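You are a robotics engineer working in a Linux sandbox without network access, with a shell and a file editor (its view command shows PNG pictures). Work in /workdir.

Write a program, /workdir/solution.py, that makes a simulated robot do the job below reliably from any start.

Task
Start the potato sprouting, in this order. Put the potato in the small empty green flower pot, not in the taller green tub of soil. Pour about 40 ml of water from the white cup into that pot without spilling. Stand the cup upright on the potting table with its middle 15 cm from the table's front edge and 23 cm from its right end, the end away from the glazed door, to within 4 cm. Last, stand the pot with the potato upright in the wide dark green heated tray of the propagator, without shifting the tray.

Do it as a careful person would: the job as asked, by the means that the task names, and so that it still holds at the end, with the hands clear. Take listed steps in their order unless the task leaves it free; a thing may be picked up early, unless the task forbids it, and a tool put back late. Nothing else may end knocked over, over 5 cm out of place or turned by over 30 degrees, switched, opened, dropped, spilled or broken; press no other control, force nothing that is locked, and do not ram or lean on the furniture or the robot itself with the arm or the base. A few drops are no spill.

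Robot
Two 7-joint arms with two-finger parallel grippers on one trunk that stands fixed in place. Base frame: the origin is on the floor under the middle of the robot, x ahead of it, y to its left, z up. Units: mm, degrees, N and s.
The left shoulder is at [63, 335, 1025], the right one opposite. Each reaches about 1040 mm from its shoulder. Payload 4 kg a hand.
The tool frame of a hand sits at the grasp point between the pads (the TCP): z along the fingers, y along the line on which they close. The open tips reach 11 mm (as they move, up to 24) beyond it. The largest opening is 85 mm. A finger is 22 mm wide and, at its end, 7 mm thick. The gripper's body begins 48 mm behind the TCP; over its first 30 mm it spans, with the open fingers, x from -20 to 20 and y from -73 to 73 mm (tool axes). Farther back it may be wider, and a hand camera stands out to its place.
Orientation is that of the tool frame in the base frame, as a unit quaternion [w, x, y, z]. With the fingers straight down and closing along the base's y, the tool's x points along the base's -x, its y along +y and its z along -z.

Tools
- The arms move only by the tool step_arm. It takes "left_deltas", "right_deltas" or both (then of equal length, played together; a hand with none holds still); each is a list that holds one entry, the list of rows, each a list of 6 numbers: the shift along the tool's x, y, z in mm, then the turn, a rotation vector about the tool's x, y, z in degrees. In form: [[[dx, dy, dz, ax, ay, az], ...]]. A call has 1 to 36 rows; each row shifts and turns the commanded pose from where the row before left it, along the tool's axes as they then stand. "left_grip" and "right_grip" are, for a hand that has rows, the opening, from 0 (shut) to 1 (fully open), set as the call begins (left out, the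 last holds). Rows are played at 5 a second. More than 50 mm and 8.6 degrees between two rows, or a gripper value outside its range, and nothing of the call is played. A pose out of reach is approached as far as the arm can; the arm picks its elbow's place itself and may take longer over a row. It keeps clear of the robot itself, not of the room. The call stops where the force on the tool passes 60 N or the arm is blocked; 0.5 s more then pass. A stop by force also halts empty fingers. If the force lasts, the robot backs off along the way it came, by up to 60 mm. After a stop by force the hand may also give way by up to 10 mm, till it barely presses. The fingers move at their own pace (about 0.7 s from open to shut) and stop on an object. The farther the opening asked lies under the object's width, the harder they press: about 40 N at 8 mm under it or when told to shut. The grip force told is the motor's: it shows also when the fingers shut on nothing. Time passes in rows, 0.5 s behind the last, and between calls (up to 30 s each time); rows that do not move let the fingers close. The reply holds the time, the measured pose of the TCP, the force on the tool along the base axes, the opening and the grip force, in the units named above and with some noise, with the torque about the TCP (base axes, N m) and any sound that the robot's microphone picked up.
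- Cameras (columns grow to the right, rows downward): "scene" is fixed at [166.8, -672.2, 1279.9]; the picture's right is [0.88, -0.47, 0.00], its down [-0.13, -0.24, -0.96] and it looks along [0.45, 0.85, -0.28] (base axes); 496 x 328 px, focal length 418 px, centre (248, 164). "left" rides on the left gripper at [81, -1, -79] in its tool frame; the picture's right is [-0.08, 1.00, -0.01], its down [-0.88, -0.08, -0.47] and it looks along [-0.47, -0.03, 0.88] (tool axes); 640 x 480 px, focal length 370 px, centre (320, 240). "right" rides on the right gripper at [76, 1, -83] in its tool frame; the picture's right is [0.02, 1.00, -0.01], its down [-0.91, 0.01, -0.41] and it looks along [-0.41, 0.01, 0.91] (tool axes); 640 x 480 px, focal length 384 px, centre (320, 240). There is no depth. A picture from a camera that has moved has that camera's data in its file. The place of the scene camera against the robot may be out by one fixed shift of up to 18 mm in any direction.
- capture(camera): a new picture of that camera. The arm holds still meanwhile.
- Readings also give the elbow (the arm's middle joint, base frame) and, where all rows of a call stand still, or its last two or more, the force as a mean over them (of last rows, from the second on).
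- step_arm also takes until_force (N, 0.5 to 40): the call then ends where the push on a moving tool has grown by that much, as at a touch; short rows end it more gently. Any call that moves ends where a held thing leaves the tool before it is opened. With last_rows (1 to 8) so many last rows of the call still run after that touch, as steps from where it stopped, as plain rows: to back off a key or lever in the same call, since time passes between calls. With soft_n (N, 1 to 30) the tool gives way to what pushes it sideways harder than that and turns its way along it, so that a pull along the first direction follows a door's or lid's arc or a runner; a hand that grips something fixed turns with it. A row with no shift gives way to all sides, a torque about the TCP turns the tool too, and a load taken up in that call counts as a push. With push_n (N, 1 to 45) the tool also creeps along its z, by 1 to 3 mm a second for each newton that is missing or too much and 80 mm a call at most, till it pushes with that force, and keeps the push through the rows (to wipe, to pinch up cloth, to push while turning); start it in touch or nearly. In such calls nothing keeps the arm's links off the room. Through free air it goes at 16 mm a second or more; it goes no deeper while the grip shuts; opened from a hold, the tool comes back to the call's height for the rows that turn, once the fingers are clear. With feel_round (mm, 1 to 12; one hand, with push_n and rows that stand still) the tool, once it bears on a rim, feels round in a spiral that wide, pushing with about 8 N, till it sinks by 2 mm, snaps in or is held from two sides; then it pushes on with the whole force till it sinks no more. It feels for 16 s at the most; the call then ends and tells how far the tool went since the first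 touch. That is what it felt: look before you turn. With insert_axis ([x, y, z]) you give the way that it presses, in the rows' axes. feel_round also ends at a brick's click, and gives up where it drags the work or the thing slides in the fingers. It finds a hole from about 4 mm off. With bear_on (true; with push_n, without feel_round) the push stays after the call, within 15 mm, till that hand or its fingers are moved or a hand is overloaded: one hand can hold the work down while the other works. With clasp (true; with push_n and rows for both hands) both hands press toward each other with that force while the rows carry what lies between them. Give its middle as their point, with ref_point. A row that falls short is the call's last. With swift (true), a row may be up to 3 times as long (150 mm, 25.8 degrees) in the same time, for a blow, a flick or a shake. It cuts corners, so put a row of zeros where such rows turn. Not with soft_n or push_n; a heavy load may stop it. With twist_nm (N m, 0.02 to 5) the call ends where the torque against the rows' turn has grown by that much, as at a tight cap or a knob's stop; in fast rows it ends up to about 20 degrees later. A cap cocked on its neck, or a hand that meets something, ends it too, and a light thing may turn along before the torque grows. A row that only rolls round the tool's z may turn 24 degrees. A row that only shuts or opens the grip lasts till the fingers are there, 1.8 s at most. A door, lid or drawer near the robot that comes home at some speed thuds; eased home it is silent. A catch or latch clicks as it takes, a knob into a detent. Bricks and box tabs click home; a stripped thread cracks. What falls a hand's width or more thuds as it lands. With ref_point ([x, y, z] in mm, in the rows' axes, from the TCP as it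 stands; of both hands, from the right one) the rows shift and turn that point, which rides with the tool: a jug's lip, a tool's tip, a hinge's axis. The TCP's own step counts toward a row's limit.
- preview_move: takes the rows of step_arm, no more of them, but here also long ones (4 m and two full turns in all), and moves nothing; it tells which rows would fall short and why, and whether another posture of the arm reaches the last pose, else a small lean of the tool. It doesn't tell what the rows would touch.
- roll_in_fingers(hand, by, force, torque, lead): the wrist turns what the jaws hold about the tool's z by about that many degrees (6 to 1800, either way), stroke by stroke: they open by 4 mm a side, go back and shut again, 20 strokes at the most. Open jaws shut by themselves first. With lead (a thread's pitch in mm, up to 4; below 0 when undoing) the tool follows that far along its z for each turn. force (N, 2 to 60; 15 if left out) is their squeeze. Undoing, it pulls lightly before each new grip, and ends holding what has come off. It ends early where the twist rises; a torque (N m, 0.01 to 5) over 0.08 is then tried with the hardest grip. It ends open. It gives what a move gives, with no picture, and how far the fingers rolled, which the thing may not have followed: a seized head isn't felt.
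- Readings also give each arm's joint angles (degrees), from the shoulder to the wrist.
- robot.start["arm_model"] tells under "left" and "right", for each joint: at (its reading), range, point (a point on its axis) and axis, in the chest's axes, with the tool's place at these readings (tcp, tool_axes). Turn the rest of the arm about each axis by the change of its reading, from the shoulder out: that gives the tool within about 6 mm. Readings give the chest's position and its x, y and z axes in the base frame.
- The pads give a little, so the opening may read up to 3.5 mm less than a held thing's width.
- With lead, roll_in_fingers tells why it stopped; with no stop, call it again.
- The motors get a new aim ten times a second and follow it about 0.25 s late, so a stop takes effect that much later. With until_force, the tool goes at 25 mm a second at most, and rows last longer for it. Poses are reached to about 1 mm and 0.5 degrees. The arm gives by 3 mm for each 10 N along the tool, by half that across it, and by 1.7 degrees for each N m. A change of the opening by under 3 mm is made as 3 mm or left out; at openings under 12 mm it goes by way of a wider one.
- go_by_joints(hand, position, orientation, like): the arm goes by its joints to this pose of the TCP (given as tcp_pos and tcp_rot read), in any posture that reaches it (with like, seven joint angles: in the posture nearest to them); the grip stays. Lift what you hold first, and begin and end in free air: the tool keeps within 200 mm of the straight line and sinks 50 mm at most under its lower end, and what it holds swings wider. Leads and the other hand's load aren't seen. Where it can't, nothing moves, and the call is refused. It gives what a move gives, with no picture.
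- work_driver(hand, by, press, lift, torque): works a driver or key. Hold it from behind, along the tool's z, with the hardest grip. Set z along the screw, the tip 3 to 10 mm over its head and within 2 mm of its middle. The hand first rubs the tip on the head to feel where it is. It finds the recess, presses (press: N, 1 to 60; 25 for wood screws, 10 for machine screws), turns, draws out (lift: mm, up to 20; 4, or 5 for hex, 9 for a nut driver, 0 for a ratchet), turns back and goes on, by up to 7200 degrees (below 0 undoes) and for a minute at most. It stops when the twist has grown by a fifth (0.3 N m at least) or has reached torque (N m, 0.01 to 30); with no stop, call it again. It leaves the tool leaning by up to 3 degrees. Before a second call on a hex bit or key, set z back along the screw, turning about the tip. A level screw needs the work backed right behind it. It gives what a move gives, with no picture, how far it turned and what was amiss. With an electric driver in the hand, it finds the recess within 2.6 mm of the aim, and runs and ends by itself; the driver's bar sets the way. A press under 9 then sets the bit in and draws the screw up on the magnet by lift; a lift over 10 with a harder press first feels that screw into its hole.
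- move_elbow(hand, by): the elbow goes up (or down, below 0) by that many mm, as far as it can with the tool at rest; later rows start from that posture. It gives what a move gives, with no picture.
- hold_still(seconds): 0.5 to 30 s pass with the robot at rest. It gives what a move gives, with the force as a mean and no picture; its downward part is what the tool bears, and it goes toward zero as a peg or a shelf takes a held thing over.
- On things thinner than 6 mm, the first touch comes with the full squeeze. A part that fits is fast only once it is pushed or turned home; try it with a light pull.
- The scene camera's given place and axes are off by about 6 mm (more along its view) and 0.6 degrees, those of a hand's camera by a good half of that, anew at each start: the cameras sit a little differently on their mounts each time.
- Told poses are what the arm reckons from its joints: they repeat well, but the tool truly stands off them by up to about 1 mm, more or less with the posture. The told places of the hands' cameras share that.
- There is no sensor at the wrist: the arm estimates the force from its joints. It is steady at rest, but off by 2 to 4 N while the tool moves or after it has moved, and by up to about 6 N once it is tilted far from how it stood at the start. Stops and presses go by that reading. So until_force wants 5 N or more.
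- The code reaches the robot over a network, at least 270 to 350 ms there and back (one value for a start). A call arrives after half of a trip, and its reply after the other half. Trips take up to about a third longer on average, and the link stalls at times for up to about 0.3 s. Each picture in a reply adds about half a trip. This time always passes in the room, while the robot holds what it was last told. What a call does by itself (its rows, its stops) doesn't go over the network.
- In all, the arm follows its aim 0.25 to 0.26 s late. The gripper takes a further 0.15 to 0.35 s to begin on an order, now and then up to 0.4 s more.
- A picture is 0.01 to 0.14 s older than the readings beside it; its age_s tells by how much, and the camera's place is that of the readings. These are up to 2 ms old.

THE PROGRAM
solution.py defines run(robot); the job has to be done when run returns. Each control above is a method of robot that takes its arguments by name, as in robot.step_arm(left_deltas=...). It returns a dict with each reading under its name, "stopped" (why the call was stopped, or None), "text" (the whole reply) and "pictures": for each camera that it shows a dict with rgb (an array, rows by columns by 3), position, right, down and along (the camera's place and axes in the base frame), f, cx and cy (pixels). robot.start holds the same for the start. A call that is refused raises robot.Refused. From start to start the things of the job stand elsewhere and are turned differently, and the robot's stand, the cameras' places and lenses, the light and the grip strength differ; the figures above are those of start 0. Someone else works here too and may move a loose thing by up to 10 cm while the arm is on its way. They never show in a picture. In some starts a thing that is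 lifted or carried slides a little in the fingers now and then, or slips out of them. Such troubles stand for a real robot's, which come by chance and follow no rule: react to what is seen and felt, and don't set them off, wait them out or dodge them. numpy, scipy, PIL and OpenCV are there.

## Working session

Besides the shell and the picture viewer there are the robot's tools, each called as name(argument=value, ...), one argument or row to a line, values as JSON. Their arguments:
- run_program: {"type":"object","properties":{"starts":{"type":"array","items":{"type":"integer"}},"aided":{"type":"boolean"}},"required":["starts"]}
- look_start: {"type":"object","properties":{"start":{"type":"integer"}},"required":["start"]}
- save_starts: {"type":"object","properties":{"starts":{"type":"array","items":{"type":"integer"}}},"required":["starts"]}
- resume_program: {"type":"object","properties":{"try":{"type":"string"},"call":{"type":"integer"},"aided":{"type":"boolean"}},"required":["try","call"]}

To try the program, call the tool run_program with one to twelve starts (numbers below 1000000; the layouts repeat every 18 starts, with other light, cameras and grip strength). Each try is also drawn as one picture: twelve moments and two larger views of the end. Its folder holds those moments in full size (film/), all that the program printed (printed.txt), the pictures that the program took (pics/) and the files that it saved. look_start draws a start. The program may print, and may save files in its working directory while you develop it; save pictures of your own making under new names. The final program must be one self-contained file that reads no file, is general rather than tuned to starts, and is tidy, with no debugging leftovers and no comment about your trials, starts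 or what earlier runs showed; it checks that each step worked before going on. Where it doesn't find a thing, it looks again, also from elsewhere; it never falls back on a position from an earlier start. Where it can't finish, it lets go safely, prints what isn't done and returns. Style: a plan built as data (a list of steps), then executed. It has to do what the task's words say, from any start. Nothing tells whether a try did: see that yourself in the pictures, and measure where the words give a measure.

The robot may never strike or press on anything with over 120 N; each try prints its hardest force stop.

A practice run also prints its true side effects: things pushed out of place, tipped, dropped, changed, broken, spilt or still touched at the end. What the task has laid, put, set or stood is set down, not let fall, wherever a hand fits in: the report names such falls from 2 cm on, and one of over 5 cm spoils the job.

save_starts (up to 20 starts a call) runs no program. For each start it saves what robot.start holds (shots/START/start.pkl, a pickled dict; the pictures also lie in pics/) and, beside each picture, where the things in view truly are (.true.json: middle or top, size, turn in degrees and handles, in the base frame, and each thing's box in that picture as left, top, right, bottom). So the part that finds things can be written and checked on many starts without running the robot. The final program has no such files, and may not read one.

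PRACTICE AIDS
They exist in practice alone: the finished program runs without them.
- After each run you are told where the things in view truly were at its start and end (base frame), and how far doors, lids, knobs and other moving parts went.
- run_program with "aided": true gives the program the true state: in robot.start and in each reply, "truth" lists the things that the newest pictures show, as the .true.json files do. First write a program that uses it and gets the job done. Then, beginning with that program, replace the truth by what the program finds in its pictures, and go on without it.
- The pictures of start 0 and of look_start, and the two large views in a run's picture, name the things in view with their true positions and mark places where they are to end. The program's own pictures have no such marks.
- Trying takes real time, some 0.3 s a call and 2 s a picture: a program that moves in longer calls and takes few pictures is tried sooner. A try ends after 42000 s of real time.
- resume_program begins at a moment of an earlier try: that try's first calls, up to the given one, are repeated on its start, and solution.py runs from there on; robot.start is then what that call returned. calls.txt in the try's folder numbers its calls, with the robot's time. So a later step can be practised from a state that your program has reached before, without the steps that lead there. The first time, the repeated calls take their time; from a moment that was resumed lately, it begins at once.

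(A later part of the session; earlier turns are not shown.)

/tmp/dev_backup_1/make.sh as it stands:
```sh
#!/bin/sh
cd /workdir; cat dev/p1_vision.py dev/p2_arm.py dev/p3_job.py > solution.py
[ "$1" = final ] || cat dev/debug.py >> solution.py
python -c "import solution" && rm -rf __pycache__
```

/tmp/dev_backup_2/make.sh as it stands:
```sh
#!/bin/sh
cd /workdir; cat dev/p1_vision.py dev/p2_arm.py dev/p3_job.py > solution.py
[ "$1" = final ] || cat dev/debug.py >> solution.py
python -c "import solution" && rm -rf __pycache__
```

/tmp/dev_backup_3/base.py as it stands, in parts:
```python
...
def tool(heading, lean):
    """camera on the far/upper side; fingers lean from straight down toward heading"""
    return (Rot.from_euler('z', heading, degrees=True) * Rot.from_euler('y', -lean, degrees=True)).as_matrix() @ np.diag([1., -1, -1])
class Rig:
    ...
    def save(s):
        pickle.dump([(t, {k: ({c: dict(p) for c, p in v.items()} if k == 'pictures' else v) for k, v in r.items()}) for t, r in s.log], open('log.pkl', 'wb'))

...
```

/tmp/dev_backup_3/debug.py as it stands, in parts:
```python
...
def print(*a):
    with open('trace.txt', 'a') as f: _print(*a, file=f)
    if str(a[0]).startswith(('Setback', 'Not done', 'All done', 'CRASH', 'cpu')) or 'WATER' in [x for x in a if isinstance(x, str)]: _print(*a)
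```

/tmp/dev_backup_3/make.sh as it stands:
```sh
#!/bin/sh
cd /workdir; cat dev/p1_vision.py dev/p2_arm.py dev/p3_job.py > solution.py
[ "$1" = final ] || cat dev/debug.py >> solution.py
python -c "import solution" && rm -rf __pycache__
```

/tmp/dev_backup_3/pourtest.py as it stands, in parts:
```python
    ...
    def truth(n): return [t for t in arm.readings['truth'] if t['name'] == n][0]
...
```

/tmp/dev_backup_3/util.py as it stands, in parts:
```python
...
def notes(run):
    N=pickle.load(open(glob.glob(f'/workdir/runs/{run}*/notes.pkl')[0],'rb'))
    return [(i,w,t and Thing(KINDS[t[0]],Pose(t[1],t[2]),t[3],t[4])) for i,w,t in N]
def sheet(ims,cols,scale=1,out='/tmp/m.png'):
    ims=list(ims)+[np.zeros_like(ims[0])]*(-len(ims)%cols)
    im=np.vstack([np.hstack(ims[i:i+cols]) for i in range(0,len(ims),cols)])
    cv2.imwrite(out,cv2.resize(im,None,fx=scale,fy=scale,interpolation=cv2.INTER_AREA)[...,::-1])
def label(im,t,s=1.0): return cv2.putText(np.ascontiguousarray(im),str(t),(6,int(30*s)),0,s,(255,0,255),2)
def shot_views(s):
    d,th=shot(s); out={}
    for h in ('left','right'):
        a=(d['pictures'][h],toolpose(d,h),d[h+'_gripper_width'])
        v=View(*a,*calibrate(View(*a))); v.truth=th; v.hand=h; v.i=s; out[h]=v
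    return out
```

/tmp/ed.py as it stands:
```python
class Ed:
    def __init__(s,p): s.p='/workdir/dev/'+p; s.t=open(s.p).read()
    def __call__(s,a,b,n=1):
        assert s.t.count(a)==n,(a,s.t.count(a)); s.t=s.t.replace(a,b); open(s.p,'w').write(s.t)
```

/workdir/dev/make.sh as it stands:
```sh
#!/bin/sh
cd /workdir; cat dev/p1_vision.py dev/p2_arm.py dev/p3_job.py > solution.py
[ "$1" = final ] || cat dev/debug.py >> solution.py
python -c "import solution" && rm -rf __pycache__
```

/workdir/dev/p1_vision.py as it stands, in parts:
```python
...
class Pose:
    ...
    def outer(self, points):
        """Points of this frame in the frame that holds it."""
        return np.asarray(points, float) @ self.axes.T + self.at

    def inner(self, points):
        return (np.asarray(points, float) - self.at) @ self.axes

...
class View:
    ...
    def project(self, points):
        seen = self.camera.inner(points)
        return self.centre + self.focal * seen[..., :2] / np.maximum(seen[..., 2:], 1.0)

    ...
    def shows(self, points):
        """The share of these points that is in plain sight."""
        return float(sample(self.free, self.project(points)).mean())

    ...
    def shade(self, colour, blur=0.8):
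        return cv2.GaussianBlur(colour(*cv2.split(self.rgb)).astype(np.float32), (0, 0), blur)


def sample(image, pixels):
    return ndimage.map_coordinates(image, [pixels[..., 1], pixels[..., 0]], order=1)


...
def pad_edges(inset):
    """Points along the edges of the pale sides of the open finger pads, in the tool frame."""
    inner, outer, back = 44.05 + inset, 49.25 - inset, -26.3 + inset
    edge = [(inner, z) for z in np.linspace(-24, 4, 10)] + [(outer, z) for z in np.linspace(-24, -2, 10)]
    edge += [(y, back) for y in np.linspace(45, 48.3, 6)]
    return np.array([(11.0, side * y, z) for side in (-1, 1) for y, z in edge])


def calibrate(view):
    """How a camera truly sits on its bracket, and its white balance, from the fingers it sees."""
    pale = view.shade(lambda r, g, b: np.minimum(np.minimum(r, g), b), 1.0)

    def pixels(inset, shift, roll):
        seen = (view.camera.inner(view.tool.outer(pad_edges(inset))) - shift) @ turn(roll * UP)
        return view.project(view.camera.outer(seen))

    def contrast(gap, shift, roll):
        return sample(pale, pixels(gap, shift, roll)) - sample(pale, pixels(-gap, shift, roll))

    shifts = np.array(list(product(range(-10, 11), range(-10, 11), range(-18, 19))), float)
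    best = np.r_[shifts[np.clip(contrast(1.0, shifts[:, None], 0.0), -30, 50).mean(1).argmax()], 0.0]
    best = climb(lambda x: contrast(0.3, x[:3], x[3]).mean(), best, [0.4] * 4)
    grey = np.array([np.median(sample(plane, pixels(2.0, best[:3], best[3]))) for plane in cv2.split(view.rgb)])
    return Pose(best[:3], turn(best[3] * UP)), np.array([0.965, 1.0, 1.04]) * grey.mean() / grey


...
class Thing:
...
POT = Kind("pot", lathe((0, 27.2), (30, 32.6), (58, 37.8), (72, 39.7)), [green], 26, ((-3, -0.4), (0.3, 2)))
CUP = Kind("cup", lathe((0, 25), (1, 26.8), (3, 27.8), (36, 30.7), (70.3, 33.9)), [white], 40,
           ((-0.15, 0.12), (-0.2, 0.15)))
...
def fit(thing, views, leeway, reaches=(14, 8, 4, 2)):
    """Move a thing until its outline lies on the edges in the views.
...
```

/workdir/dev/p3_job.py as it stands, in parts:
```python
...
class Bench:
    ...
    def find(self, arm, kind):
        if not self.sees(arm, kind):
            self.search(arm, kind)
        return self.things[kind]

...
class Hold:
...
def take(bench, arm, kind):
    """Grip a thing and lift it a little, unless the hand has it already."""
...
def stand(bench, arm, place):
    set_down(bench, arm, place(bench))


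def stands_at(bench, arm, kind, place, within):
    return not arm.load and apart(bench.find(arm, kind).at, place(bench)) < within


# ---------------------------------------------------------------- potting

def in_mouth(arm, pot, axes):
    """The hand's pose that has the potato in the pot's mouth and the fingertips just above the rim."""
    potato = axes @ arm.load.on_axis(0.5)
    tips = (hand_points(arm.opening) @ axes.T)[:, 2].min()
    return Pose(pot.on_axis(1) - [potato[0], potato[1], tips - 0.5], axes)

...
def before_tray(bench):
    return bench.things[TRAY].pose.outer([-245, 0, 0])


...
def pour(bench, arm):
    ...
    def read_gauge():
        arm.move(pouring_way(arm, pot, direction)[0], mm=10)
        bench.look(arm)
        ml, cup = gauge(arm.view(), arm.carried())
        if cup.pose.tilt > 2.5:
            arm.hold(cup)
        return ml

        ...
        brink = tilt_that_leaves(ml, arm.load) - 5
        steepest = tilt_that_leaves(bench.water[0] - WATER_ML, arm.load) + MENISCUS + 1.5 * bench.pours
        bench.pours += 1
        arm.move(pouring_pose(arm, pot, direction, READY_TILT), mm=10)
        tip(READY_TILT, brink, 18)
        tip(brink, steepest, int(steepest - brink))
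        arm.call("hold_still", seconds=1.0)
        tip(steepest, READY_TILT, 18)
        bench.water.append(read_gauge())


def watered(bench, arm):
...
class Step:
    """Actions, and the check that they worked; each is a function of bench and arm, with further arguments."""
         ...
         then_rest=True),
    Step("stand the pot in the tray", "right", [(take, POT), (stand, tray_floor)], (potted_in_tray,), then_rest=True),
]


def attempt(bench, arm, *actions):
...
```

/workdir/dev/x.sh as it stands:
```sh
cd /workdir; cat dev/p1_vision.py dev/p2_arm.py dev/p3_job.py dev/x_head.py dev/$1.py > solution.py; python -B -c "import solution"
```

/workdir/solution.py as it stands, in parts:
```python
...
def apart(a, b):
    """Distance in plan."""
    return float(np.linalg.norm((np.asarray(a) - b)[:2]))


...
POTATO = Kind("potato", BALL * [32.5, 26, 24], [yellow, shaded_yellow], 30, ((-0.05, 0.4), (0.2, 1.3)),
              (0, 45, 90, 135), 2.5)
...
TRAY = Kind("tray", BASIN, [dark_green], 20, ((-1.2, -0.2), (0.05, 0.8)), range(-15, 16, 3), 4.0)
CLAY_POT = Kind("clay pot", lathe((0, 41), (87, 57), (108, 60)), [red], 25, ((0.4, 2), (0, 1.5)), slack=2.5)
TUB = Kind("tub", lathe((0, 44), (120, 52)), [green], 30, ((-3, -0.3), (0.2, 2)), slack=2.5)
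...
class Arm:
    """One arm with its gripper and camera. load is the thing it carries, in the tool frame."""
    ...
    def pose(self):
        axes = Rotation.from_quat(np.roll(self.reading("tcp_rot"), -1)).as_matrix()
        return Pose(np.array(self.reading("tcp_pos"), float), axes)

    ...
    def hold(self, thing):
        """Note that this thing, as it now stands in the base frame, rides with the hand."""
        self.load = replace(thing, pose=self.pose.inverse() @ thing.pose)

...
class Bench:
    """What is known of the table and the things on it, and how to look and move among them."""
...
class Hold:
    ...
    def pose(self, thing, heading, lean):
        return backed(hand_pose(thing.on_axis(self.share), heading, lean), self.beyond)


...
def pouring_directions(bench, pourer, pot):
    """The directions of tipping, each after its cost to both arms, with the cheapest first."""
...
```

View /tmp/m.png

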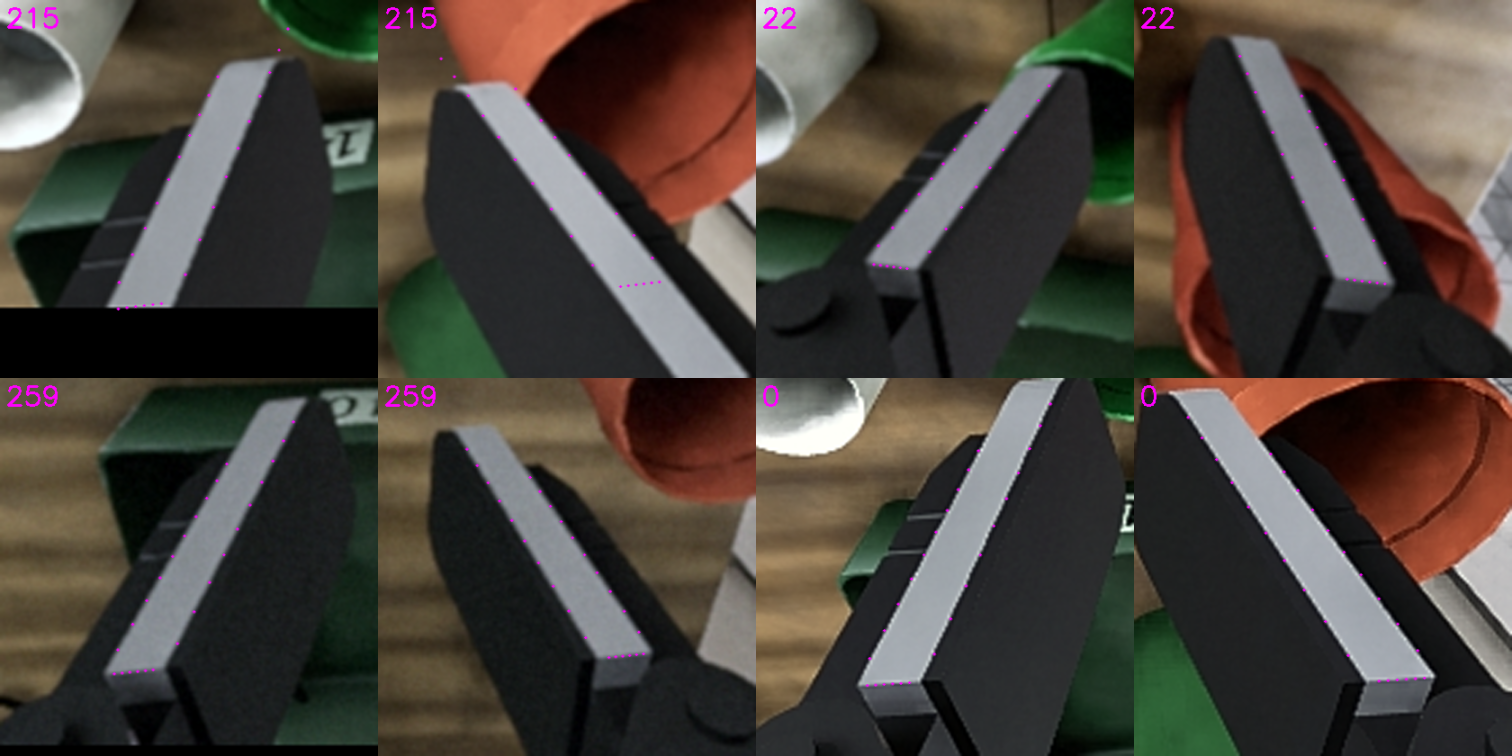

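```bash
cd /workdir; cat > /tmp/d.py <<'E'
import sys; sys.path.insert(0,'/workdir/dev')
from util import *
Z=[];low=[]
for s,V in pickle.load(open('/tmp/shots.pkl','rb')).items():
    for h,v in V.items():
        v.rgb=v.rgb.astype(np.float32)
        rows=v.project(v.tool.outer([(11,y,-26.3) for y in(-46.6,46.6)]))[:,1]
        if rows.max()>472: low.append((s,h[0],rows.round().tolist()))
        else:
            pale=v.shade(lambda r,g,b:np.minimum(np.minimum(r,g),b),1.0); z=np.arange(5,16,.05); o=[]
            for y in (-48.3,-46.6,-45,45,46.6,48.3):
                P=lambda z:sample(pale,v.project(v.tool.outer(np.c_[0*z+11,0*z+y,z])))
                d=P(z-.3)-P(z+.3); o.append(z[d.argmax()] if d.max()>8 else np.nan)
            Z.append(o)
        v.rgb=None
Z=np.array(Z); print(np.nanmedian(Z,0),np.nanquantile(Z,[.1,.9],axis=0),np.isnan(Z).mean(0)); print(low)
E
python /tmp/d.py
```

```text
[8.05 8.05 8.05 8.05 8.05 8.05] [[7.64 7.7  7.7  7.75 7.7  7.65]
 [8.4  8.45 8.4  8.45 8.45 8.45]] [0.01 0.01 0.01 0.01 0.01 0.01]
[(1, 'l', [440.0, 480.0]), (9, 'r', [474.0, 447.0]), (10, 'l', [458.0, 489.0]), (15, 'r', [432.0, 478.0]), (19, 'l', [480.0, 461.0]), (20, 'r', [478.0, 458.0]), (31, 'r', [426.0, 479.0]), (32, 'l', [477.0, 420.0]), (204, 'l', [447.0, 478.0]), (211, 'r', [450.0, 490.0]), (215, 'l', [479.0, 427.0]), (222, 'l', [447.0, 478.0]), (228, 'l', [452.0, 480.0]), (238, 'r', [474.0, 435.0]), (239, 'l', [441.0, 479.0]), (240, 'r', [448.0, 474.0]), (248, 'l', [443.0, 480.0]), (252, 'l', [466.0, 478.0]), (252, 'r', [478.0, 470.0]), (254, 'r', [449.0, 475.0])]
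```

```bash
cd /workdir; cat > /tmp/d.py <<'E'
import sys; sys.path.insert(0,'/workdir/dev')
from util import *
import os
R=[]
for s in sorted(int(s) for s in os.listdir('/workdir/shots')):
    for h,v in shot_views(s).items():
        E=[]
        for n,k in (('nursery pot',POT),('degreaser cup',CUP)):
            t=v.truth[n]; c=np.r_[t['centre'][:2],t['foot_top_z'][0]]; th=Thing(k,Pose(c))
            if v.shows(th.points)>.7:
                f=fit(th,[v],[30,30,0,0,0,0,.1]); E.append(np.r_[(f.at-c)[:2],100*(f.size-1)])
        R.append(np.r_[s,h=='right',v.tool.inner(v.camera.at),np.mean(E,0) if E else [np.nan]*3])
R=np.array(R); np.save(sys.argv[1],R); print(np.nanmean(R[:,5:],0),np.nanstd(R[:,5:],0)); print(R[np.argsort(-np.nan_to_num(np.linalg.norm(R[:,5:7],axis=1)))[:6]])
E
python /tmp/d.py /tmp/old.npy; python - <<'E'
import sys; sys.path.insert(0,'/tmp')
from ed import Ed
rep=Ed('p1_vision.py')
rep('''    inner, outer, back = 44.05 + inset, 49.25 - inset, -26.3 + inset
''','''    inner, outer, back, tip = 44.05 + inset, 49.25 - inset, -26.3 + inset, 8.05 - inset
''')
rep('''    edge += [(y, back) for y in np.linspace(45, 48.3, 6)]
''','''    edge += list(product(np.linspace(45, 48.3, 6), (back, tip)))
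''')
rep('''        return sample(pale, pixels(gap, shift, roll)) - sample(pale, pixels(-gap, shift, roll))
''','''        return np.fmax(sample(pale, pixels(gap, shift, roll)) - sample(pale, pixels(-gap, shift, roll), np.nan), 0)
''')
rep('np.clip(contrast(1.0, shifts[:, None], 0.0), -30, 50)','np.minimum(contrast(1.0, shifts[:, None], 0.0), 50)')
rep('''def sample(image, pixels):
    return ndimage.map_coordinates(image, [pixels[..., 1], pixels[..., 0]], order=1)''','''def sample(image, pixels, outside=0.0):
    return ndimage.map_coordinates(image, [pixels[..., 1], pixels[..., 0]], order=1, cval=outside)''')
E
python /tmp/d.py /tmp/new.npy; python -c "
import numpy as np; np.set_printoptions(suppress=True,precision=1,linewidth=150)
a=np.load('/tmp/old.npy');b=np.load('/tmp/new.npy'); d=np.linalg.norm((a-b)[:,2:5],axis=1); i=np.argsort(-d)[:10]; print(np.c_[a[i,:2],(b-a)[i,2:5],a[i,5:],b[i,5:]])"
```

```text
[-0.54  0.21  1.12] [1.73 1.68 0.49]
[[248.     0.    74.35   6.16 -75.26   6.5   -4.38   2.86]
 [223.     0.    81.58  -5.63 -82.86  -4.2    6.19   0.39]
 [212.     1.    80.05   6.24 -83.38   5.13   0.09   1.42]
 [  2.     0.    78.84  -1.99 -82.31  -3.82   3.31   0.7 ]
 [ 32.     0.    83.29   3.83 -80.18  -4.9   -0.88   0.7 ]
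 [252.     1.    83.35  -0.86 -81.68  -4.11  -2.16   0.18]]
[-0.66  0.24  1.06] [1.54 1.59 0.39]
[[222.     0.    79.24  -4.91 -79.84  -4.9   -1.37   1.16]
 [212.     1.    80.07   6.21 -83.36   5.03   0.1    1.41]
 [  2.     0.    78.89  -2.01 -82.43  -3.81   3.25   0.74]
 [223.     0.    81.48  -6.26 -83.57  -1.42   4.78   0.83]
 [252.     1.    83.34  -0.95 -81.76  -4.21  -2.11   0.21]
 [ 20.     0.    86.66  -3.31 -86.11   0.97   4.54   0.89]]
[[215.    0.   -0.   -0.3   8.5   1.4  -3.6   3.3  -3.3   0.5   1.2]
 [248.    0.   -0.1   0.5   7.1   6.5  -4.4   2.9   1.2   0.3   0.6]
 [ 31.    1.    0.1   0.4   5.5   2.6   0.9   3.5   0.3   0.4   1.2]
 [ 20.    1.   -0.   -0.6   3.7   3.3   1.3   2.1  -0.5  -0.3   0.9]
 [239.    0.   -0.    0.2   2.3   3.1   0.1   2.3   1.1   1.    1.6]
 [ 19.    0.    0.    0.1   2.    1.6   2.7   1.7   0.2   3.5   1.1]
 [ 25.    0.   -1.3   0.   -1.2  -2.1  -1.7   1.   -2.2  -1.9   1.2]
 [  4.    1.   -1.1   0.9   0.8  -2.9  -0.6   0.9  -2.2   0.1   0.6]
 [  9.    1.   -0.    0.4   1.5  -1.9   1.6   1.1  -1.8   1.    0.7]
 [  7.    1.   -0.    0.2   1.4  -1.9  -1.    1.   -1.9  -1.    0.7]]
```

```bash
cd /workdir; sh dev/make.sh final; cat > /tmp/d.py <<'E'
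import sys; sys.path.insert(0,'/workdir')
from solution import *
import pickle
np.set_printoptions(suppress=True,precision=1,linewidth=170)
L=pickle.load(open('/workdir/runs/042_start215/log.pkl','rb')); N=pickle.load(open('/workdir/runs/042_start215/notes.pkl','rb'))
K={k.name:k for k in (POTATO,POT,CUP,TRAY,CLAY_POT,TUB)}; T=lambda t:Thing(K[t[0]],Pose(t[1],t[2]),t[3],t[4])
class R: start=L[0][1]
rd=dict(R.start); l,r=Arm(R,'left',rd),Arm(R,'right',rd); l.other,r.other=r,l; b=Bench([l,r])
for t,x in L[:53]: rd.update(x)
for i,w,t in N:
    if w=='survey' and t[0]!='potato': b.things[K[t[0]]]=T(t)
    if w=='load' and i==52: l.hold(T(t))
l.aim,r.aim=l.pose,r.pose; b.height=910.3
for size in (1.01,.99,.96):
  print(size)
  for x in (-320,-280,-245,-225,-200,-170):
    print(x,[tuple(np.round(pouring_directions(b,l,Thing(POT,Pose(b.things[TRAY].pose.outer([x,y,0])),size))[0],1).tolist()) for y in (-150,-75,0,75,150)])
E
python /tmp/d.py; rm -rf __pycache__
```

```text
1.01
-320 [(1.5, -4.0), (1.3, -4.0), (1.2, -4.0), (1.1, -4.0), (1.2, 0.0)]
-280 [(1.7, -4.0), (1.4, 0.0), (1.3, 0.0), (1.2, 4.0), (1.2, 8.0)]
-245 [(2.2, 4.0), (1.7, 4.0), (1.6, 4.0), (1.5, 0.0), (2.0, -4.0)]
-225 [(3.2, 8.0), (9.4, 8.0), (10.3, 8.0), (2.0, -4.0), (3.5, -12.0)]
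-200 [(19.5, 16.0), (18.3, 16.0), (19.3, 16.0), (7.8, -8.0), (12.3, -28.0)]
-170 [(30.6, 20.0), (28.4, 20.0), (24.0, 20.0), (22.1, 0.0), (24.6, 16.0)]
0.99
-320 [(1.5, -4.0), (1.3, -8.0), (1.2, -4.0), (1.1, -4.0), (1.2, 0.0)]
-280 [(1.7, -4.0), (1.4, 0.0), (1.2, 0.0), (1.2, 4.0), (1.2, 8.0)]
-245 [(2.2, 4.0), (1.7, 4.0), (1.6, 4.0), (1.5, 0.0), (1.9, -4.0)]
-225 [(3.2, 8.0), (9.4, 8.0), (11.5, 8.0), (2.0, -4.0), (3.5, -12.0)]
-200 [(19.5, 16.0), (18.3, 16.0), (19.3, 16.0), (7.7, -8.0), (12.2, -28.0)]
-170 [(30.6, 20.0), (28.4, 20.0), (24.0, 20.0), (22.1, 0.0), (26.9, 16.0)]
0.96
-320 [(1.5, -4.0), (1.3, -8.0), (1.2, -4.0), (1.1, -4.0), (1.2, 0.0)]
-280 [(1.7, -4.0), (1.4, 0.0), (1.2, 0.0), (1.2, 4.0), (1.2, 8.0)]
-245 [(2.2, 4.0), (1.7, 4.0), (1.6, 4.0), (1.5, 0.0), (1.9, -4.0)]
-225 [(3.2, 8.0), (9.4, 8.0), (11.8, 8.0), (1.9, -4.0), (3.4, -12.0)]
-200 [(19.5, 16.0), (18.3, 16.0), (19.4, 16.0), (7.7, -8.0), (12.1, -28.0)]
-170 [(30.6, 20.0), (28.4, 20.0), (24.0, 20.0), (22.0, 0.0), (29.8, 12.0)]
```

```bash
cd /workdir; python - <<'E'
import sys; sys.path.insert(0,'/tmp')
from ed import Ed
rep=Ed('p3_job.py')
rep('[-245, 0, 0]','[-262, 0, 0]')
rep('''        bench.water.append(read_gauge())
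''','''        bench.water.append(read_gauge())
        print(f"Poured: {bench.water[0] - bench.water[-1]:.0f} ml, by the level in the cup.")
''')
rep('''    return not arm.load and apart(bench.find(arm, kind).at, place(bench)) < within

''','''    return not arm.load and apart(bench.find(arm, kind).at, place(bench)) < within


def keep_at(bench, arm, kind, place, within):
    """Put a thing back if it has been moved from its place."""
    if not stands_at(bench, arm, kind, place, within):
        take(bench, arm, kind)
        stand(bench, arm, place)

''')
rep('''(potted_in_tray,), then_rest=True),
''','''(potted_in_tray,), then_rest=True),
    Step("see that the cup is still at its place", "right", [(keep_at, CUP, cup_place, 25)],
         (stands_at, CUP, cup_place, 25), then_rest=True),
''')
E
sh dev/make.sh final; python -m pyflakes solution.py 2>&1 | head; awk 'length>120' solution.py; python - <<'E'
import re,ast
s=open('/workdir/solution.py').read(); t=ast.parse(s)
names=[n.name for n in ast.walk(t) if isinstance(n,(ast.FunctionDef,ast.ClassDef))]+[a.asname or a.name for n in ast.walk(t) if isinstance(n,(ast.Import,ast.ImportFrom)) for a in n.names]+re.findall(r'\b[A-Z_]{3,}\b',s)
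print({n for n in names if len(re.findall(r'\b'+n+r'\b',s))<2})
E
```

```text
python3.13: No module named pyflakes
{'__matmul__', 'TCP'}
```

run_program(
  starts=[1000,1001,1002,1003,1004,1005],
)

```text
start 1000: the program ran to its end; ended at 246 s after 130 calls; force stops 0; side effects: none; picture: runs/043_start1000/film.png
truly, at the start (base frame, mm): potato middle [517.0, 204.0, 922.0], turned 165.0 degrees; nursery pot middle [480.0, 94.0, 935.0], turned -86.0 degrees; degreaser cup middle [519.0, -45.0, 934.0], turned -109.0 degrees; potting table top top [482.0, 64.0, 899.0], turned -86.0 degrees; propagator tray top [722.0, 81.0, 903.0], turned -86.0 degrees; grow light switch middle [688.0, -52.0, 1241.0], turned to -14.0 degrees (shut -14.0, open 14.0); propagator heat dial middle [593.0, 172.0, 925.0], turned to 0.0 degrees (shut 0.0, open 180.0); clay pot middle [491.0, 435.0, 953.0], turned -67.0 degrees; heated propagator middle [732.0, 81.0, 1076.0], turned -86.0 degrees
truly, at the end (base frame, mm): potato middle [715.0, 82.0, 934.0], turned -174.0 degrees; nursery pot middle [717.0, 82.0, 939.0], turned -100.0 degrees; degreaser cup middle [559.0, -203.0, 934.0], turned -154.0 degrees; potting table top top [482.0, 64.0, 899.0], turned -86.0 degrees; propagator tray top [722.0, 81.0, 903.0], turned -86.0 degrees; clay pot middle [491.0, 435.0, 953.0], turned -67.0 degrees; key safe door middle [785.0, 463.0, 1301.0], turned to 0.0 degrees (shut 0.0, open 110.0); tub of potting soil middle [726.0, 460.0, 959.0], turned -65.0 degrees; propagator heat dial middle [593.0, 172.0, 925.0], turned to 0.0 degrees (shut 0.0, open 180.0); grow light switch middle [688.0, -52.0, 1241.0], turned to -14.0 degrees (shut -14.0, open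 14.0); garden rag middle [748.0, -294.0, 900.0], its own corners [[655.0, -259.0, 899.0], [656.0, -260.0, 901.0], [833.0, -251.0, 901.0], [834.0, -249.0, 899.0]], 57% lying open; heated propagator middle [732.0, 81.0, 1076.0], turned -86.0 degrees; chervil drawer middle [869.0, -608.0, 1244.0], slid to 0.0 (shut 0.0, open 115.0)
truly, parts that move: grow light switch turns from -14 (shut) to 14 (open) degrees: -14 at the start, -14 to -14 on the way, -14 at the end; propagator heat dial turns from 0 (shut) to 180 (open) degrees: 0 at the start, 0 to 0 on the way, 0 at the end; chervil drawer slides from 0 (shut) to 115 (open) mm: 0 at the start, 0 to 0 on the way, 0 at the end; key safe door turns from 0 (shut) to 110 (open) degrees: 0 at the start, 0 to 0 on the way, 0 at the end
Done: find the table's front right corner
Done: measure the table's height
Done: find the things on the table
Done: put the potato in the pot
Done: bring the cup to the pot
Done: steady the pot
Poured: 37 ml, by the level in the cup.
Done: pour the water into the pot
Done: let go of the pot
Done: stand the cup at its place
Done: stand the pot in the tray
Done: see that the cup is still at its place

start 1001: the program ran to its end; ended at 319 s after 168 calls; force stops 0; side effects: none; picture: runs/043_start1001/film.png
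truly, at the start (base frame, mm): potato middle [417.0, 239.0, 913.0], turned 162.0 degrees; nursery pot middle [480.0, 70.0, 926.0], turned 89.0 degrees; degreaser cup middle [496.0, -104.0, 925.0], turned -157.0 degrees; potting table top top [470.0, 36.0, 890.0], turned -92.0 degrees; propagator tray top [710.0, 26.0, 894.0], turned -92.0 degrees; grow light switch middle [661.0, -102.0, 1232.0], turned to -14.0 degrees (shut -14.0, open 14.0); propagator heat dial middle [592.0, 131.0, 916.0], turned to 0.0 degrees (shut 0.0, open 180.0); clay pot middle [508.0, 422.0, 944.0], turned -64.0 degrees; heated propagator middle [720.0, 25.0, 1067.0], turned -92.0 degrees
truly, at the end (base frame, mm): nursery pot middle [711.0, 22.0, 930.0], turned 92.0 degrees; degreaser cup middle [516.0, -233.0, 925.0], turned 173.0 degrees; potting table top top [470.0, 36.0, 890.0], turned -92.0 degrees; propagator tray top [710.0, 26.0, 894.0], turned -92.0 degrees; clay pot middle [508.0, 422.0, 944.0], turned -64.0 degrees; key safe door middle [814.0, 399.0, 1293.0], turned to 0.0 degrees (shut 0.0, open 110.0); grow light switch middle [661.0, -102.0, 1232.0], turned to -14.0 degrees (shut -14.0, open 14.0); garden rag middle [694.0, -349.0, 891.0], its own corners [[606.0, -304.0, 891.0], [606.0, -305.0, 893.0], [783.0, -316.0, 893.0], [784.0, -314.0, 891.0]], 57% lying open; second code wheel middle [805.0, 402.0, 1420.0], turned to 0.0 degrees (shut 0.0, open 240.0); tub of potting soil middle [758.0, 400.0, 950.0], turned -67.0 degrees; third code wheel middle [803.0, 350.0, 1420.0], turned to 0.0 degrees (shut 0.0, open 240.0); first code wheel middle [807.0, 454.0, 1420.0], turned to 0.0 degrees (shut 0.0, open 240.0); chervil drawer middle [780.0, -675.0, 1235.0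], slid to 0.0 (shut 0.0, open 115.0); cress drawer middle [780.0, -675.0, 1163.0], slid to 0.0 (shut 0.0, open 115.0); poppy drawer middle [780.0, -675.0, 1307.0], slid to 0.0 (shut 0.0, open 115.0); propagator heat dial middle [592.0, 131.0, 916.0], turned to 0.0 degrees (shut 0.0, open 180.0)
truly, parts that move: grow light switch turns from -14 (shut) to 14 (open) degrees: -14 at the start, -14 to -14 on the way, -14 at the end; propagator heat dial turns from 0 (shut) to 180 (open) degrees: 0 at the start, 0 to 0 on the way, 0 at the end; chervil drawer slides from 0 (shut) to 115 (open) mm: 0 at the start, 0 to 0 on the way, 0 at the end; cress drawer slides from 0 (shut) to 115 (open) mm: 0 at the start, 0 to 0 on the way, 0 at the end; poppy drawer slides from 0 (shut) to 115 (open) mm: 0 at the start, 0 to 0 on the way, 0 at the end; leek drawer slides from 0 (shut) to 115 (open) mm: 0 at the start, 0 to 0 on the way, 0 at the end; key safe door turns from 0 (shut) to 110 (open) degrees: 0 at the start, 0 to 0 on the way, 0 at the end; third code wheel turns from 0 (shut) to 240 (open) degrees: 0 at the start, 0 to 0 on the way, 0 at the end
Done: find the table's front right corner
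Done: measure the table's height
Done: find the things on the table
Done: put the potato in the pot
Done: bring the cup to the pot
Done: steady the pot
Poured: 37 ml, by the level in the cup.
Done: pour the water into the pot
Done: let go of the pot
Done: stand the cup at its place
Done: stand the pot in the tray
Done: see that the cup is still at its place

start 1002: the program ran to its end; ended at 272 s after 142 calls; force stops 0; side effects: none; picture: runs/043_start1002/film.png
truly, at the start (base frame, mm): potato middle [514.0, 138.0, 926.0], turned -97.0 degrees; nursery pot middle [452.0, 57.0, 939.0], turned -97.0 degrees; degreaser cup middle [441.0, -94.0, 938.0], turned -133.0 degrees; potting table top top [448.0, 27.0, 903.0], turned -97.0 degrees; propagator tray top [687.0, -2.0, 907.0], turned -97.0 degrees; grow light switch middle [628.0, -126.0, 1245.0], turned to -14.0 degrees (shut -14.0, open 14.0); propagator heat dial middle [578.0, 112.0, 929.0], turned to 0.0 degrees (shut 0.0, open 180.0); heated propagator middle [697.0, -3.0, 1080.0], turned -97.0 degrees; clay pot middle [520.0, 409.0, 957.0], turned -65.0 degrees
truly, at the end (base frame, mm): nursery pot middle [685.0, -2.0, 943.0], turned -114.0 degrees; degreaser cup middle [473.0, -245.0, 938.0], turned -178.0 degrees; potting table top top [448.0, 27.0, 903.0], turned -97.0 degrees; propagator tray top [687.0, -2.0, 907.0], turned -97.0 degrees; clay pot middle [520.0, 409.0, 957.0], turned -65.0 degrees; grow light switch middle [628.0, -126.0, 1245.0], turned to -14.0 degrees (shut -14.0, open 14.0); garden rag middle [641.0, -375.0, 904.0], its own corners [[557.0, -323.0, 904.0], [557.0, -324.0, 905.0], [733.0, -349.0, 905.0], [734.0, -347.0, 904.0]],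 57% lying open; key safe door middle [821.0, 361.0, 1306.0], turned to 0.0 degrees (shut 0.0, open 110.0); chervil drawer middle [701.0, -706.0, 1248.0], slid to 0.0 (shut 0.0, open 115.0); cress drawer middle [701.0, -706.0, 1176.0], slid to 0.0 (shut 0.0, open 115.0); tub of potting soil middle [746.0, 370.0, 963.0], turned -94.0 degrees; propagator heat dial middle [578.0, 112.0, 929.0], turned to 0.0 degrees (shut 0.0, open 180.0)
truly, parts that move: grow light switch turns from -14 (shut) to 14 (open) degrees: -14 at the start, -14 to -14 on the way, -14 at the end; propagator heat dial turns from 0 (shut) to 180 (open) degrees: 0 at the start, 0 to 0 on the way, 0 at the end; chervil drawer slides from 0 (shut) to 115 (open) mm: 0 at the start, 0 to 0 on the way, 0 at the end; cress drawer slides from 0 (shut) to 115 (open) mm: 0 at the start, 0 to 0 on the way, 0 at the end; key safe door turns from 0 (shut) to 110 (open) degrees: 0 at the start, 0 to 0 on the way, 0 at the end
Done: find the table's front right corner
Done: measure the table's height
Done: find the things on the table
Done: put the potato in the pot
Done: bring the cup to the pot
Done: steady the pot
Poured: 42 ml, by the level in the cup.
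Done: pour the water into the pot
Done: let go of the pot
Done: stand the cup at its place
Done: stand the pot in the tray
Done: see that the cup is still at its place

start 1003: the program ran to its end; ended at 272 s after 146 calls; force stops 0; side effects: none; picture: runs/043_start1003/film.png
truly, at the start (base frame, mm): potato middle [553.0, 304.0, 915.0], turned -16.0 degrees; nursery pot middle [521.0, 78.0, 927.0], turned 105.0 degrees; degreaser cup middle [523.0, -78.0, 927.0], turned -90.0 degrees; potting table top top [523.0, 42.0, 892.0], turned -90.0 degrees; propagator tray top [763.0, 42.0, 895.0], turned -90.0 degrees; clay pot middle [561.0, 429.0, 945.0], turned -148.0 degrees; grow light switch middle [720.0, -88.0, 1234.0], turned to -14.0 degrees (shut -14.0, open 14.0); propagator heat dial middle [641.0, 142.0, 917.0], turned to 0.0 degrees (shut 0.0, open 180.0)
truly, at the end (base frame, mm): nursery pot middle [760.0, 41.0, 931.0], turned 99.0 degrees; degreaser cup middle [582.0, -227.0, 927.0], turned -121.0 degrees; potting table top top [523.0, 42.0, 892.0], turned -90.0 degrees; propagator tray top [763.0, 42.0, 895.0], turned -90.0 degrees; clay pot middle [561.0, 429.0, 945.0], turned -148.0 degrees; key safe door middle [853.0, 419.0, 1294.0], turned to 0.0 degrees (shut 0.0, open 110.0); tub of potting soil middle [775.0, 429.0, 952.0], turned -57.0 degrees; grow light switch middle [720.0, -88.0, 1234.0], turned to -14.0 degrees (shut -14.0, open 14.0); third code wheel middle [843.0, 370.0, 1422.0], turned to 0.0 degrees (shut 0.0, open 240.0); propagator heat dial middle [641.0, 142.0, 917.0], turned to 0.0 degrees (shut 0.0, open 180.0); garden rag middle [762.0, -334.0, 893.0], its own corners [[673.0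, -292.0, 892.0], [673.0, -293.0, 894.0], [851.0, -297.0, 894.0], [852.0, -295.0, 892.0]], 57% lying open
truly, parts that move: grow light switch turns from -14 (shut) to 14 (open) degrees: -14 at the start, -14 to -14 on the way, -14 at the end; propagator heat dial turns from 0 (shut) to 180 (open) degrees: 0 at the start, 0 to 0 on the way, 0 at the end; key safe door turns from 0 (shut) to 110 (open) degrees: 0 at the start, 0 to 0 on the way, 0 at the end; third code wheel turns from 0 (shut) to 240 (open) degrees: 0 at the start, 0 to 0 on the way, 0 at the end
Done: find the table's front right corner
Done: measure the table's height
Done: find the things on the table
Done: put the potato in the pot
Done: bring the cup to the pot
Done: steady the pot
Poured: 41 ml, by the level in the cup.
Done: pour the water into the pot
Done: let go of the pot
Done: stand the cup at its place
Done: stand the pot in the tray
Done: see that the cup is still at its place

start 1004: the program ran to its end; ended at 242 s after 130 calls; force stops 0; side effects: none; picture: runs/043_start1004/film.png
truly, at the start (base frame, mm): potato middle [452.0, 319.0, 918.0], turned 164.0 degrees; nursery pot middle [510.0, 91.0, 930.0], turned -86.0 degrees; degreaser cup middle [519.0, -58.0, 929.0], turned -86.0 degrees; potting table top top [511.0, 62.0, 894.0], turned -86.0 degrees; propagator tray top [751.0, 77.0, 898.0], turned -86.0 degrees; clay pot middle [508.0, 442.0, 948.0], turned -53.0 degrees; grow light switch middle [716.0, -56.0, 1236.0], turned to -14.0 degrees (shut -14.0, open 14.0); propagator heat dial middle [623.0, 169.0, 920.0], turned to 0.0 degrees (shut 0.0, open 180.0)
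truly, at the end (base frame, mm): nursery pot middle [751.0, 77.0, 934.0], turned -109.0 degrees; degreaser cup middle [590.0, -203.0, 929.0], turned -117.0 degrees; potting table top top [511.0, 62.0, 894.0], turned -86.0 degrees; propagator tray top [751.0, 77.0, 898.0], turned -86.0 degrees; clay pot middle [508.0, 442.0, 948.0], turned -53.0 degrees; tub of potting soil middle [742.0, 450.0, 954.0], turned -126.0 degrees; propagator heat dial middle [623.0, 169.0, 920.0], turned to 0.0 degrees (shut 0.0, open 180.0); grow light switch middle [716.0, -56.0, 1236.0], turned to -14.0 degrees (shut -14.0, open 14.0)
truly, parts that move: grow light switch turns from -14 (shut) to 14 (open) degrees: -14 at the start, -14 to -14 on the way, -14 at the end; propagator heat dial turns from 0 (shut) to 180 (open) degrees: 0 at the start, 0 to 0 on the way, 0 at the end
Done: find the table's front right corner
Done: measure the table's height
Done: find the things on the table
Done: put the potato in the pot
Done: bring the cup to the pot
Done: steady the pot
Poured: 39 ml, by the level in the cup.
Done: pour the water into the pot
Done: let go of the pot
Done: stand the cup at its place
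Done: stand the pot in the tray
Done: see that the cup is still at its place

start 1005: the program ran to its end; ended at 232 s after 130 calls; force stops 0; side effects: none; picture: runs/043_start1005/film.png
truly, at the start (base frame, mm): potato middle [510.0, 255.0, 926.0], turned 11.0 degrees; nursery pot middle [463.0, 93.0, 938.0], turned 133.0 degrees; degreaser cup middle [496.0, -62.0, 937.0], turned 90.0 degrees; potting table top top [480.0, 51.0, 902.0], turned -88.0 degrees; propagator tray top [720.0, 58.0, 906.0], turned -88.0 degrees; grow light switch middle [680.0, -73.0, 1244.0], turned to -14.0 degrees (shut -14.0, open 14.0); propagator heat dial middle [595.0, 154.0, 928.0], turned to 0.0 degrees (shut 0.0, open 180.0); clay pot middle [513.0, 428.0, 956.0], turned -120.0 degrees; heated propagator middle [730.0, 58.0, 1080.0], turned -88.0 degrees
truly, at the end (base frame, mm): nursery pot middle [720.0, 59.0, 942.0], turned 102.0 degrees; degreaser cup middle [545.0, -215.0, 937.0], turned 60.0 degrees; potting table top top [480.0, 51.0, 902.0], turned -88.0 degrees; propagator tray top [720.0, 58.0, 906.0], turned -88.0 degrees; clay pot middle [513.0, 428.0, 956.0], turned -120.0 degrees; tub of potting soil middle [719.0, 435.0, 962.0], turned -128.0 degrees; propagator heat dial middle [595.0, 154.0, 928.0], turned to 0.0 degrees (shut 0.0, open 180.0); garden rag middle [731.0, -317.0, 904.0], its own corners [[640.0, -278.0, 903.0], [640.0, -279.0, 905.0], [818.0, -277.0, 905.0], [819.0, -276.0, 903.0]], 57% lying open; chervil drawer middle [840.0, -636.0, 1247.0], slid to 0.0 (shut 0.0, open 115.0); cress drawer middle [840.0, -636.0, 1175.0], slid to 0.0 (shut 0.0, open 115.0); poppy drawer middle [840.0, -636.0,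 1319.0], slid to 0.0 (shut 0.0, open 115.0)
truly, parts that move: grow light switch turns from -14 (shut) to 14 (open) degrees: -14 at the start, -14 to -14 on the way, -14 at the end; propagator heat dial turns from 0 (shut) to 180 (open) degrees: 0 at the start, 0 to 0 on the way, 0 at the end; chervil drawer slides from 0 (shut) to 115 (open) mm: 0 at the start, 0 to 0 on the way, 0 at the end; cress drawer slides from 0 (shut) to 115 (open) mm: 0 at the start, 0 to 0 on the way, 0 at the end; poppy drawer slides from 0 (shut) to 115 (open) mm: 0 at the start, 0 to 0 on the way, 0 at the end
Done: find the table's front right corner
Done: measure the table's height
Done: find the things on the table
Done: put the potato in the pot
Done: bring the cup to the pot
Done: steady the pot
Poured: 40 ml, by the level in the cup.
Done: pour the water into the pot
Done: let go of the pot
Done: stand the cup at its place
Done: stand the pot in the tray
Done: see that the cup is still at its place
```

View /workdir/runs/043_start1001/film.png

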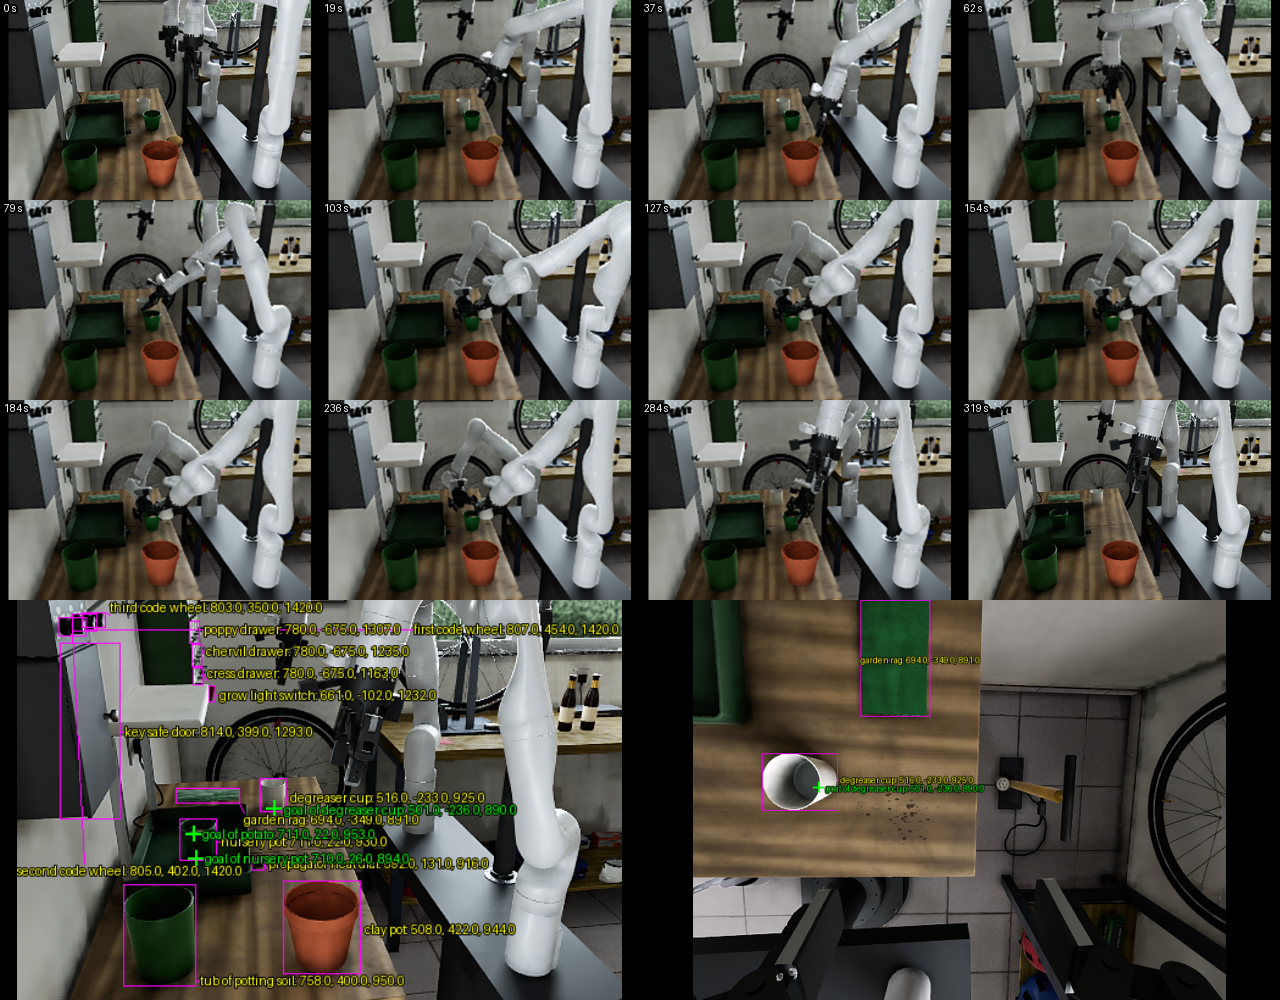

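```bash
cd /workdir; ls runs/043_start1001 runs/043_start1001/film; ls runs/043_start1001/pics | tail -14; tail -22 runs/043_start1001/calls.txt | cut -c1-120
```

```text
runs/043_start1001:
calls.txt
film
film.png
pics
printed.txt
solution.py

runs/043_start1001/film:
00_0s.png
01_19s.png
02_37s.png
03_62s.png
04_79s.png
05_103s.png
06_127s.png
07_154s.png
08_184s.png
09_236s.png
10_284s.png
11_319s.png
190_right.json
190_right.png
192_right.json
192_right.png
194_right.json
194_right.png
197_right.json
197_right.png
198_right.json
198_right.png
201_right.json
201_right.png
202_right.json
202_right.png
147 283.9 s capture
148 285.7 s step_arm
149 286.0 s capture
150 286.6 s preview_move
151 292.4 s step_arm
152 292.7 s capture
153 293.9 s step_arm
154 297.3 s step_arm
155 298.6 s hold_still
156 298.9 s capture
157 299.4 s capture
158 303.4 s hold_still
159 303.7 s capture
160 307.7 s hold_still
161 308.0 s capture
162 310.4 s step_arm
163 312.8 s step_arm
164 313.1 s capture
165 313.7 s capture
166 317.7 s step_arm
167 318.0 s capture
168 318.5 s capture
```

```bash
cd /workdir; cat > dev/endpics.py <<'E'
import sys; sys.path.insert(0,'/workdir/dev')
from util import *
ims=[]
for run in sorted(sum([glob.glob(f'/workdir/runs/{a}*') for a in sys.argv[1:]],[])):
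    P=sorted(glob.glob(run+'/pics/*_right.json')); J=[json.load(open(p)) for p in P]
    key=[k for k in J[0] if 'pos' in k][0]
    p=[p for p,j in zip(P,J) if j[key][1]>-300][-1]
    ims.append(label(cv2.imread(p[:-4]+'png')[...,::-1],run.split('start')[-1]))
sheet(ims,4,.6)
E
python dev/endpics.py 043; cp /tmp/m.png /tmp/m1.png; python - <<'E'
import sys; sys.path.insert(0,'/workdir/dev')
from util import *
P=sorted(glob.glob('/workdir/runs/043_start1001/pics/*_right.png')); a=cv2.imread('/tmp/m1.png')
for k,p in enumerate((P[2],P[-1])): a[288:,768+384*k:768+384*(k+1)]=cv2.resize(label(cv2.imread(p),p[-13:-4]),(384,288))
cv2.imwrite('/tmp/m.png',a)
E
```

```text
(no output)
```

View /tmp/m.png

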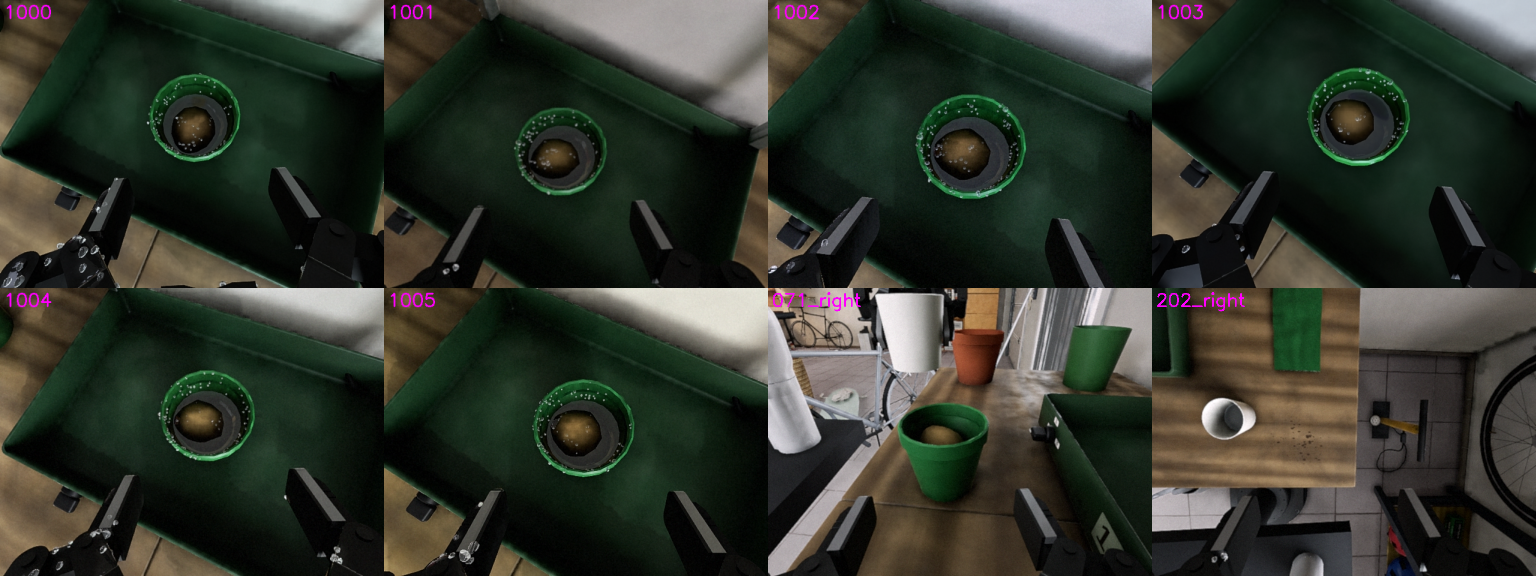

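```bash
cd /workdir; python - <<'E'
import sys; sys.path.insert(0,'/workdir/dev')
from util import *
P=sorted(glob.glob('/workdir/runs/043_start1001/pics/*_right.png')); Q=sorted(glob.glob('/workdir/runs/043_start1000/pics/*_right.png'));L=sorted(glob.glob('/workdir/runs/043_start1000/pics/*_left.png'))
print([q[-13:-10] for q in Q],[q[-12:-9] for q in L])
sheet([label(cv2.imread(p)[...,::-1],p[-23:-4]) for p in (P[1],Q[7],Q[10],Q[11])],2,.9)
E
```

```text
['000', '003', '072', '074', '076', '079', '094', '096', '099', '101', '104', '106', '110', '129', '131', '134', '136', '138', '142', '146', '147', '149', '152', '155', '156', '159', '160'] ['000', '006', '008', '010', '013', '016', '018', '023', '026', '028', '031', '033', '037', '041', '047', '048', '054', '056', '058', '061', '063', '067', '081', '082', '092', '093', '115', '119', '123']
```

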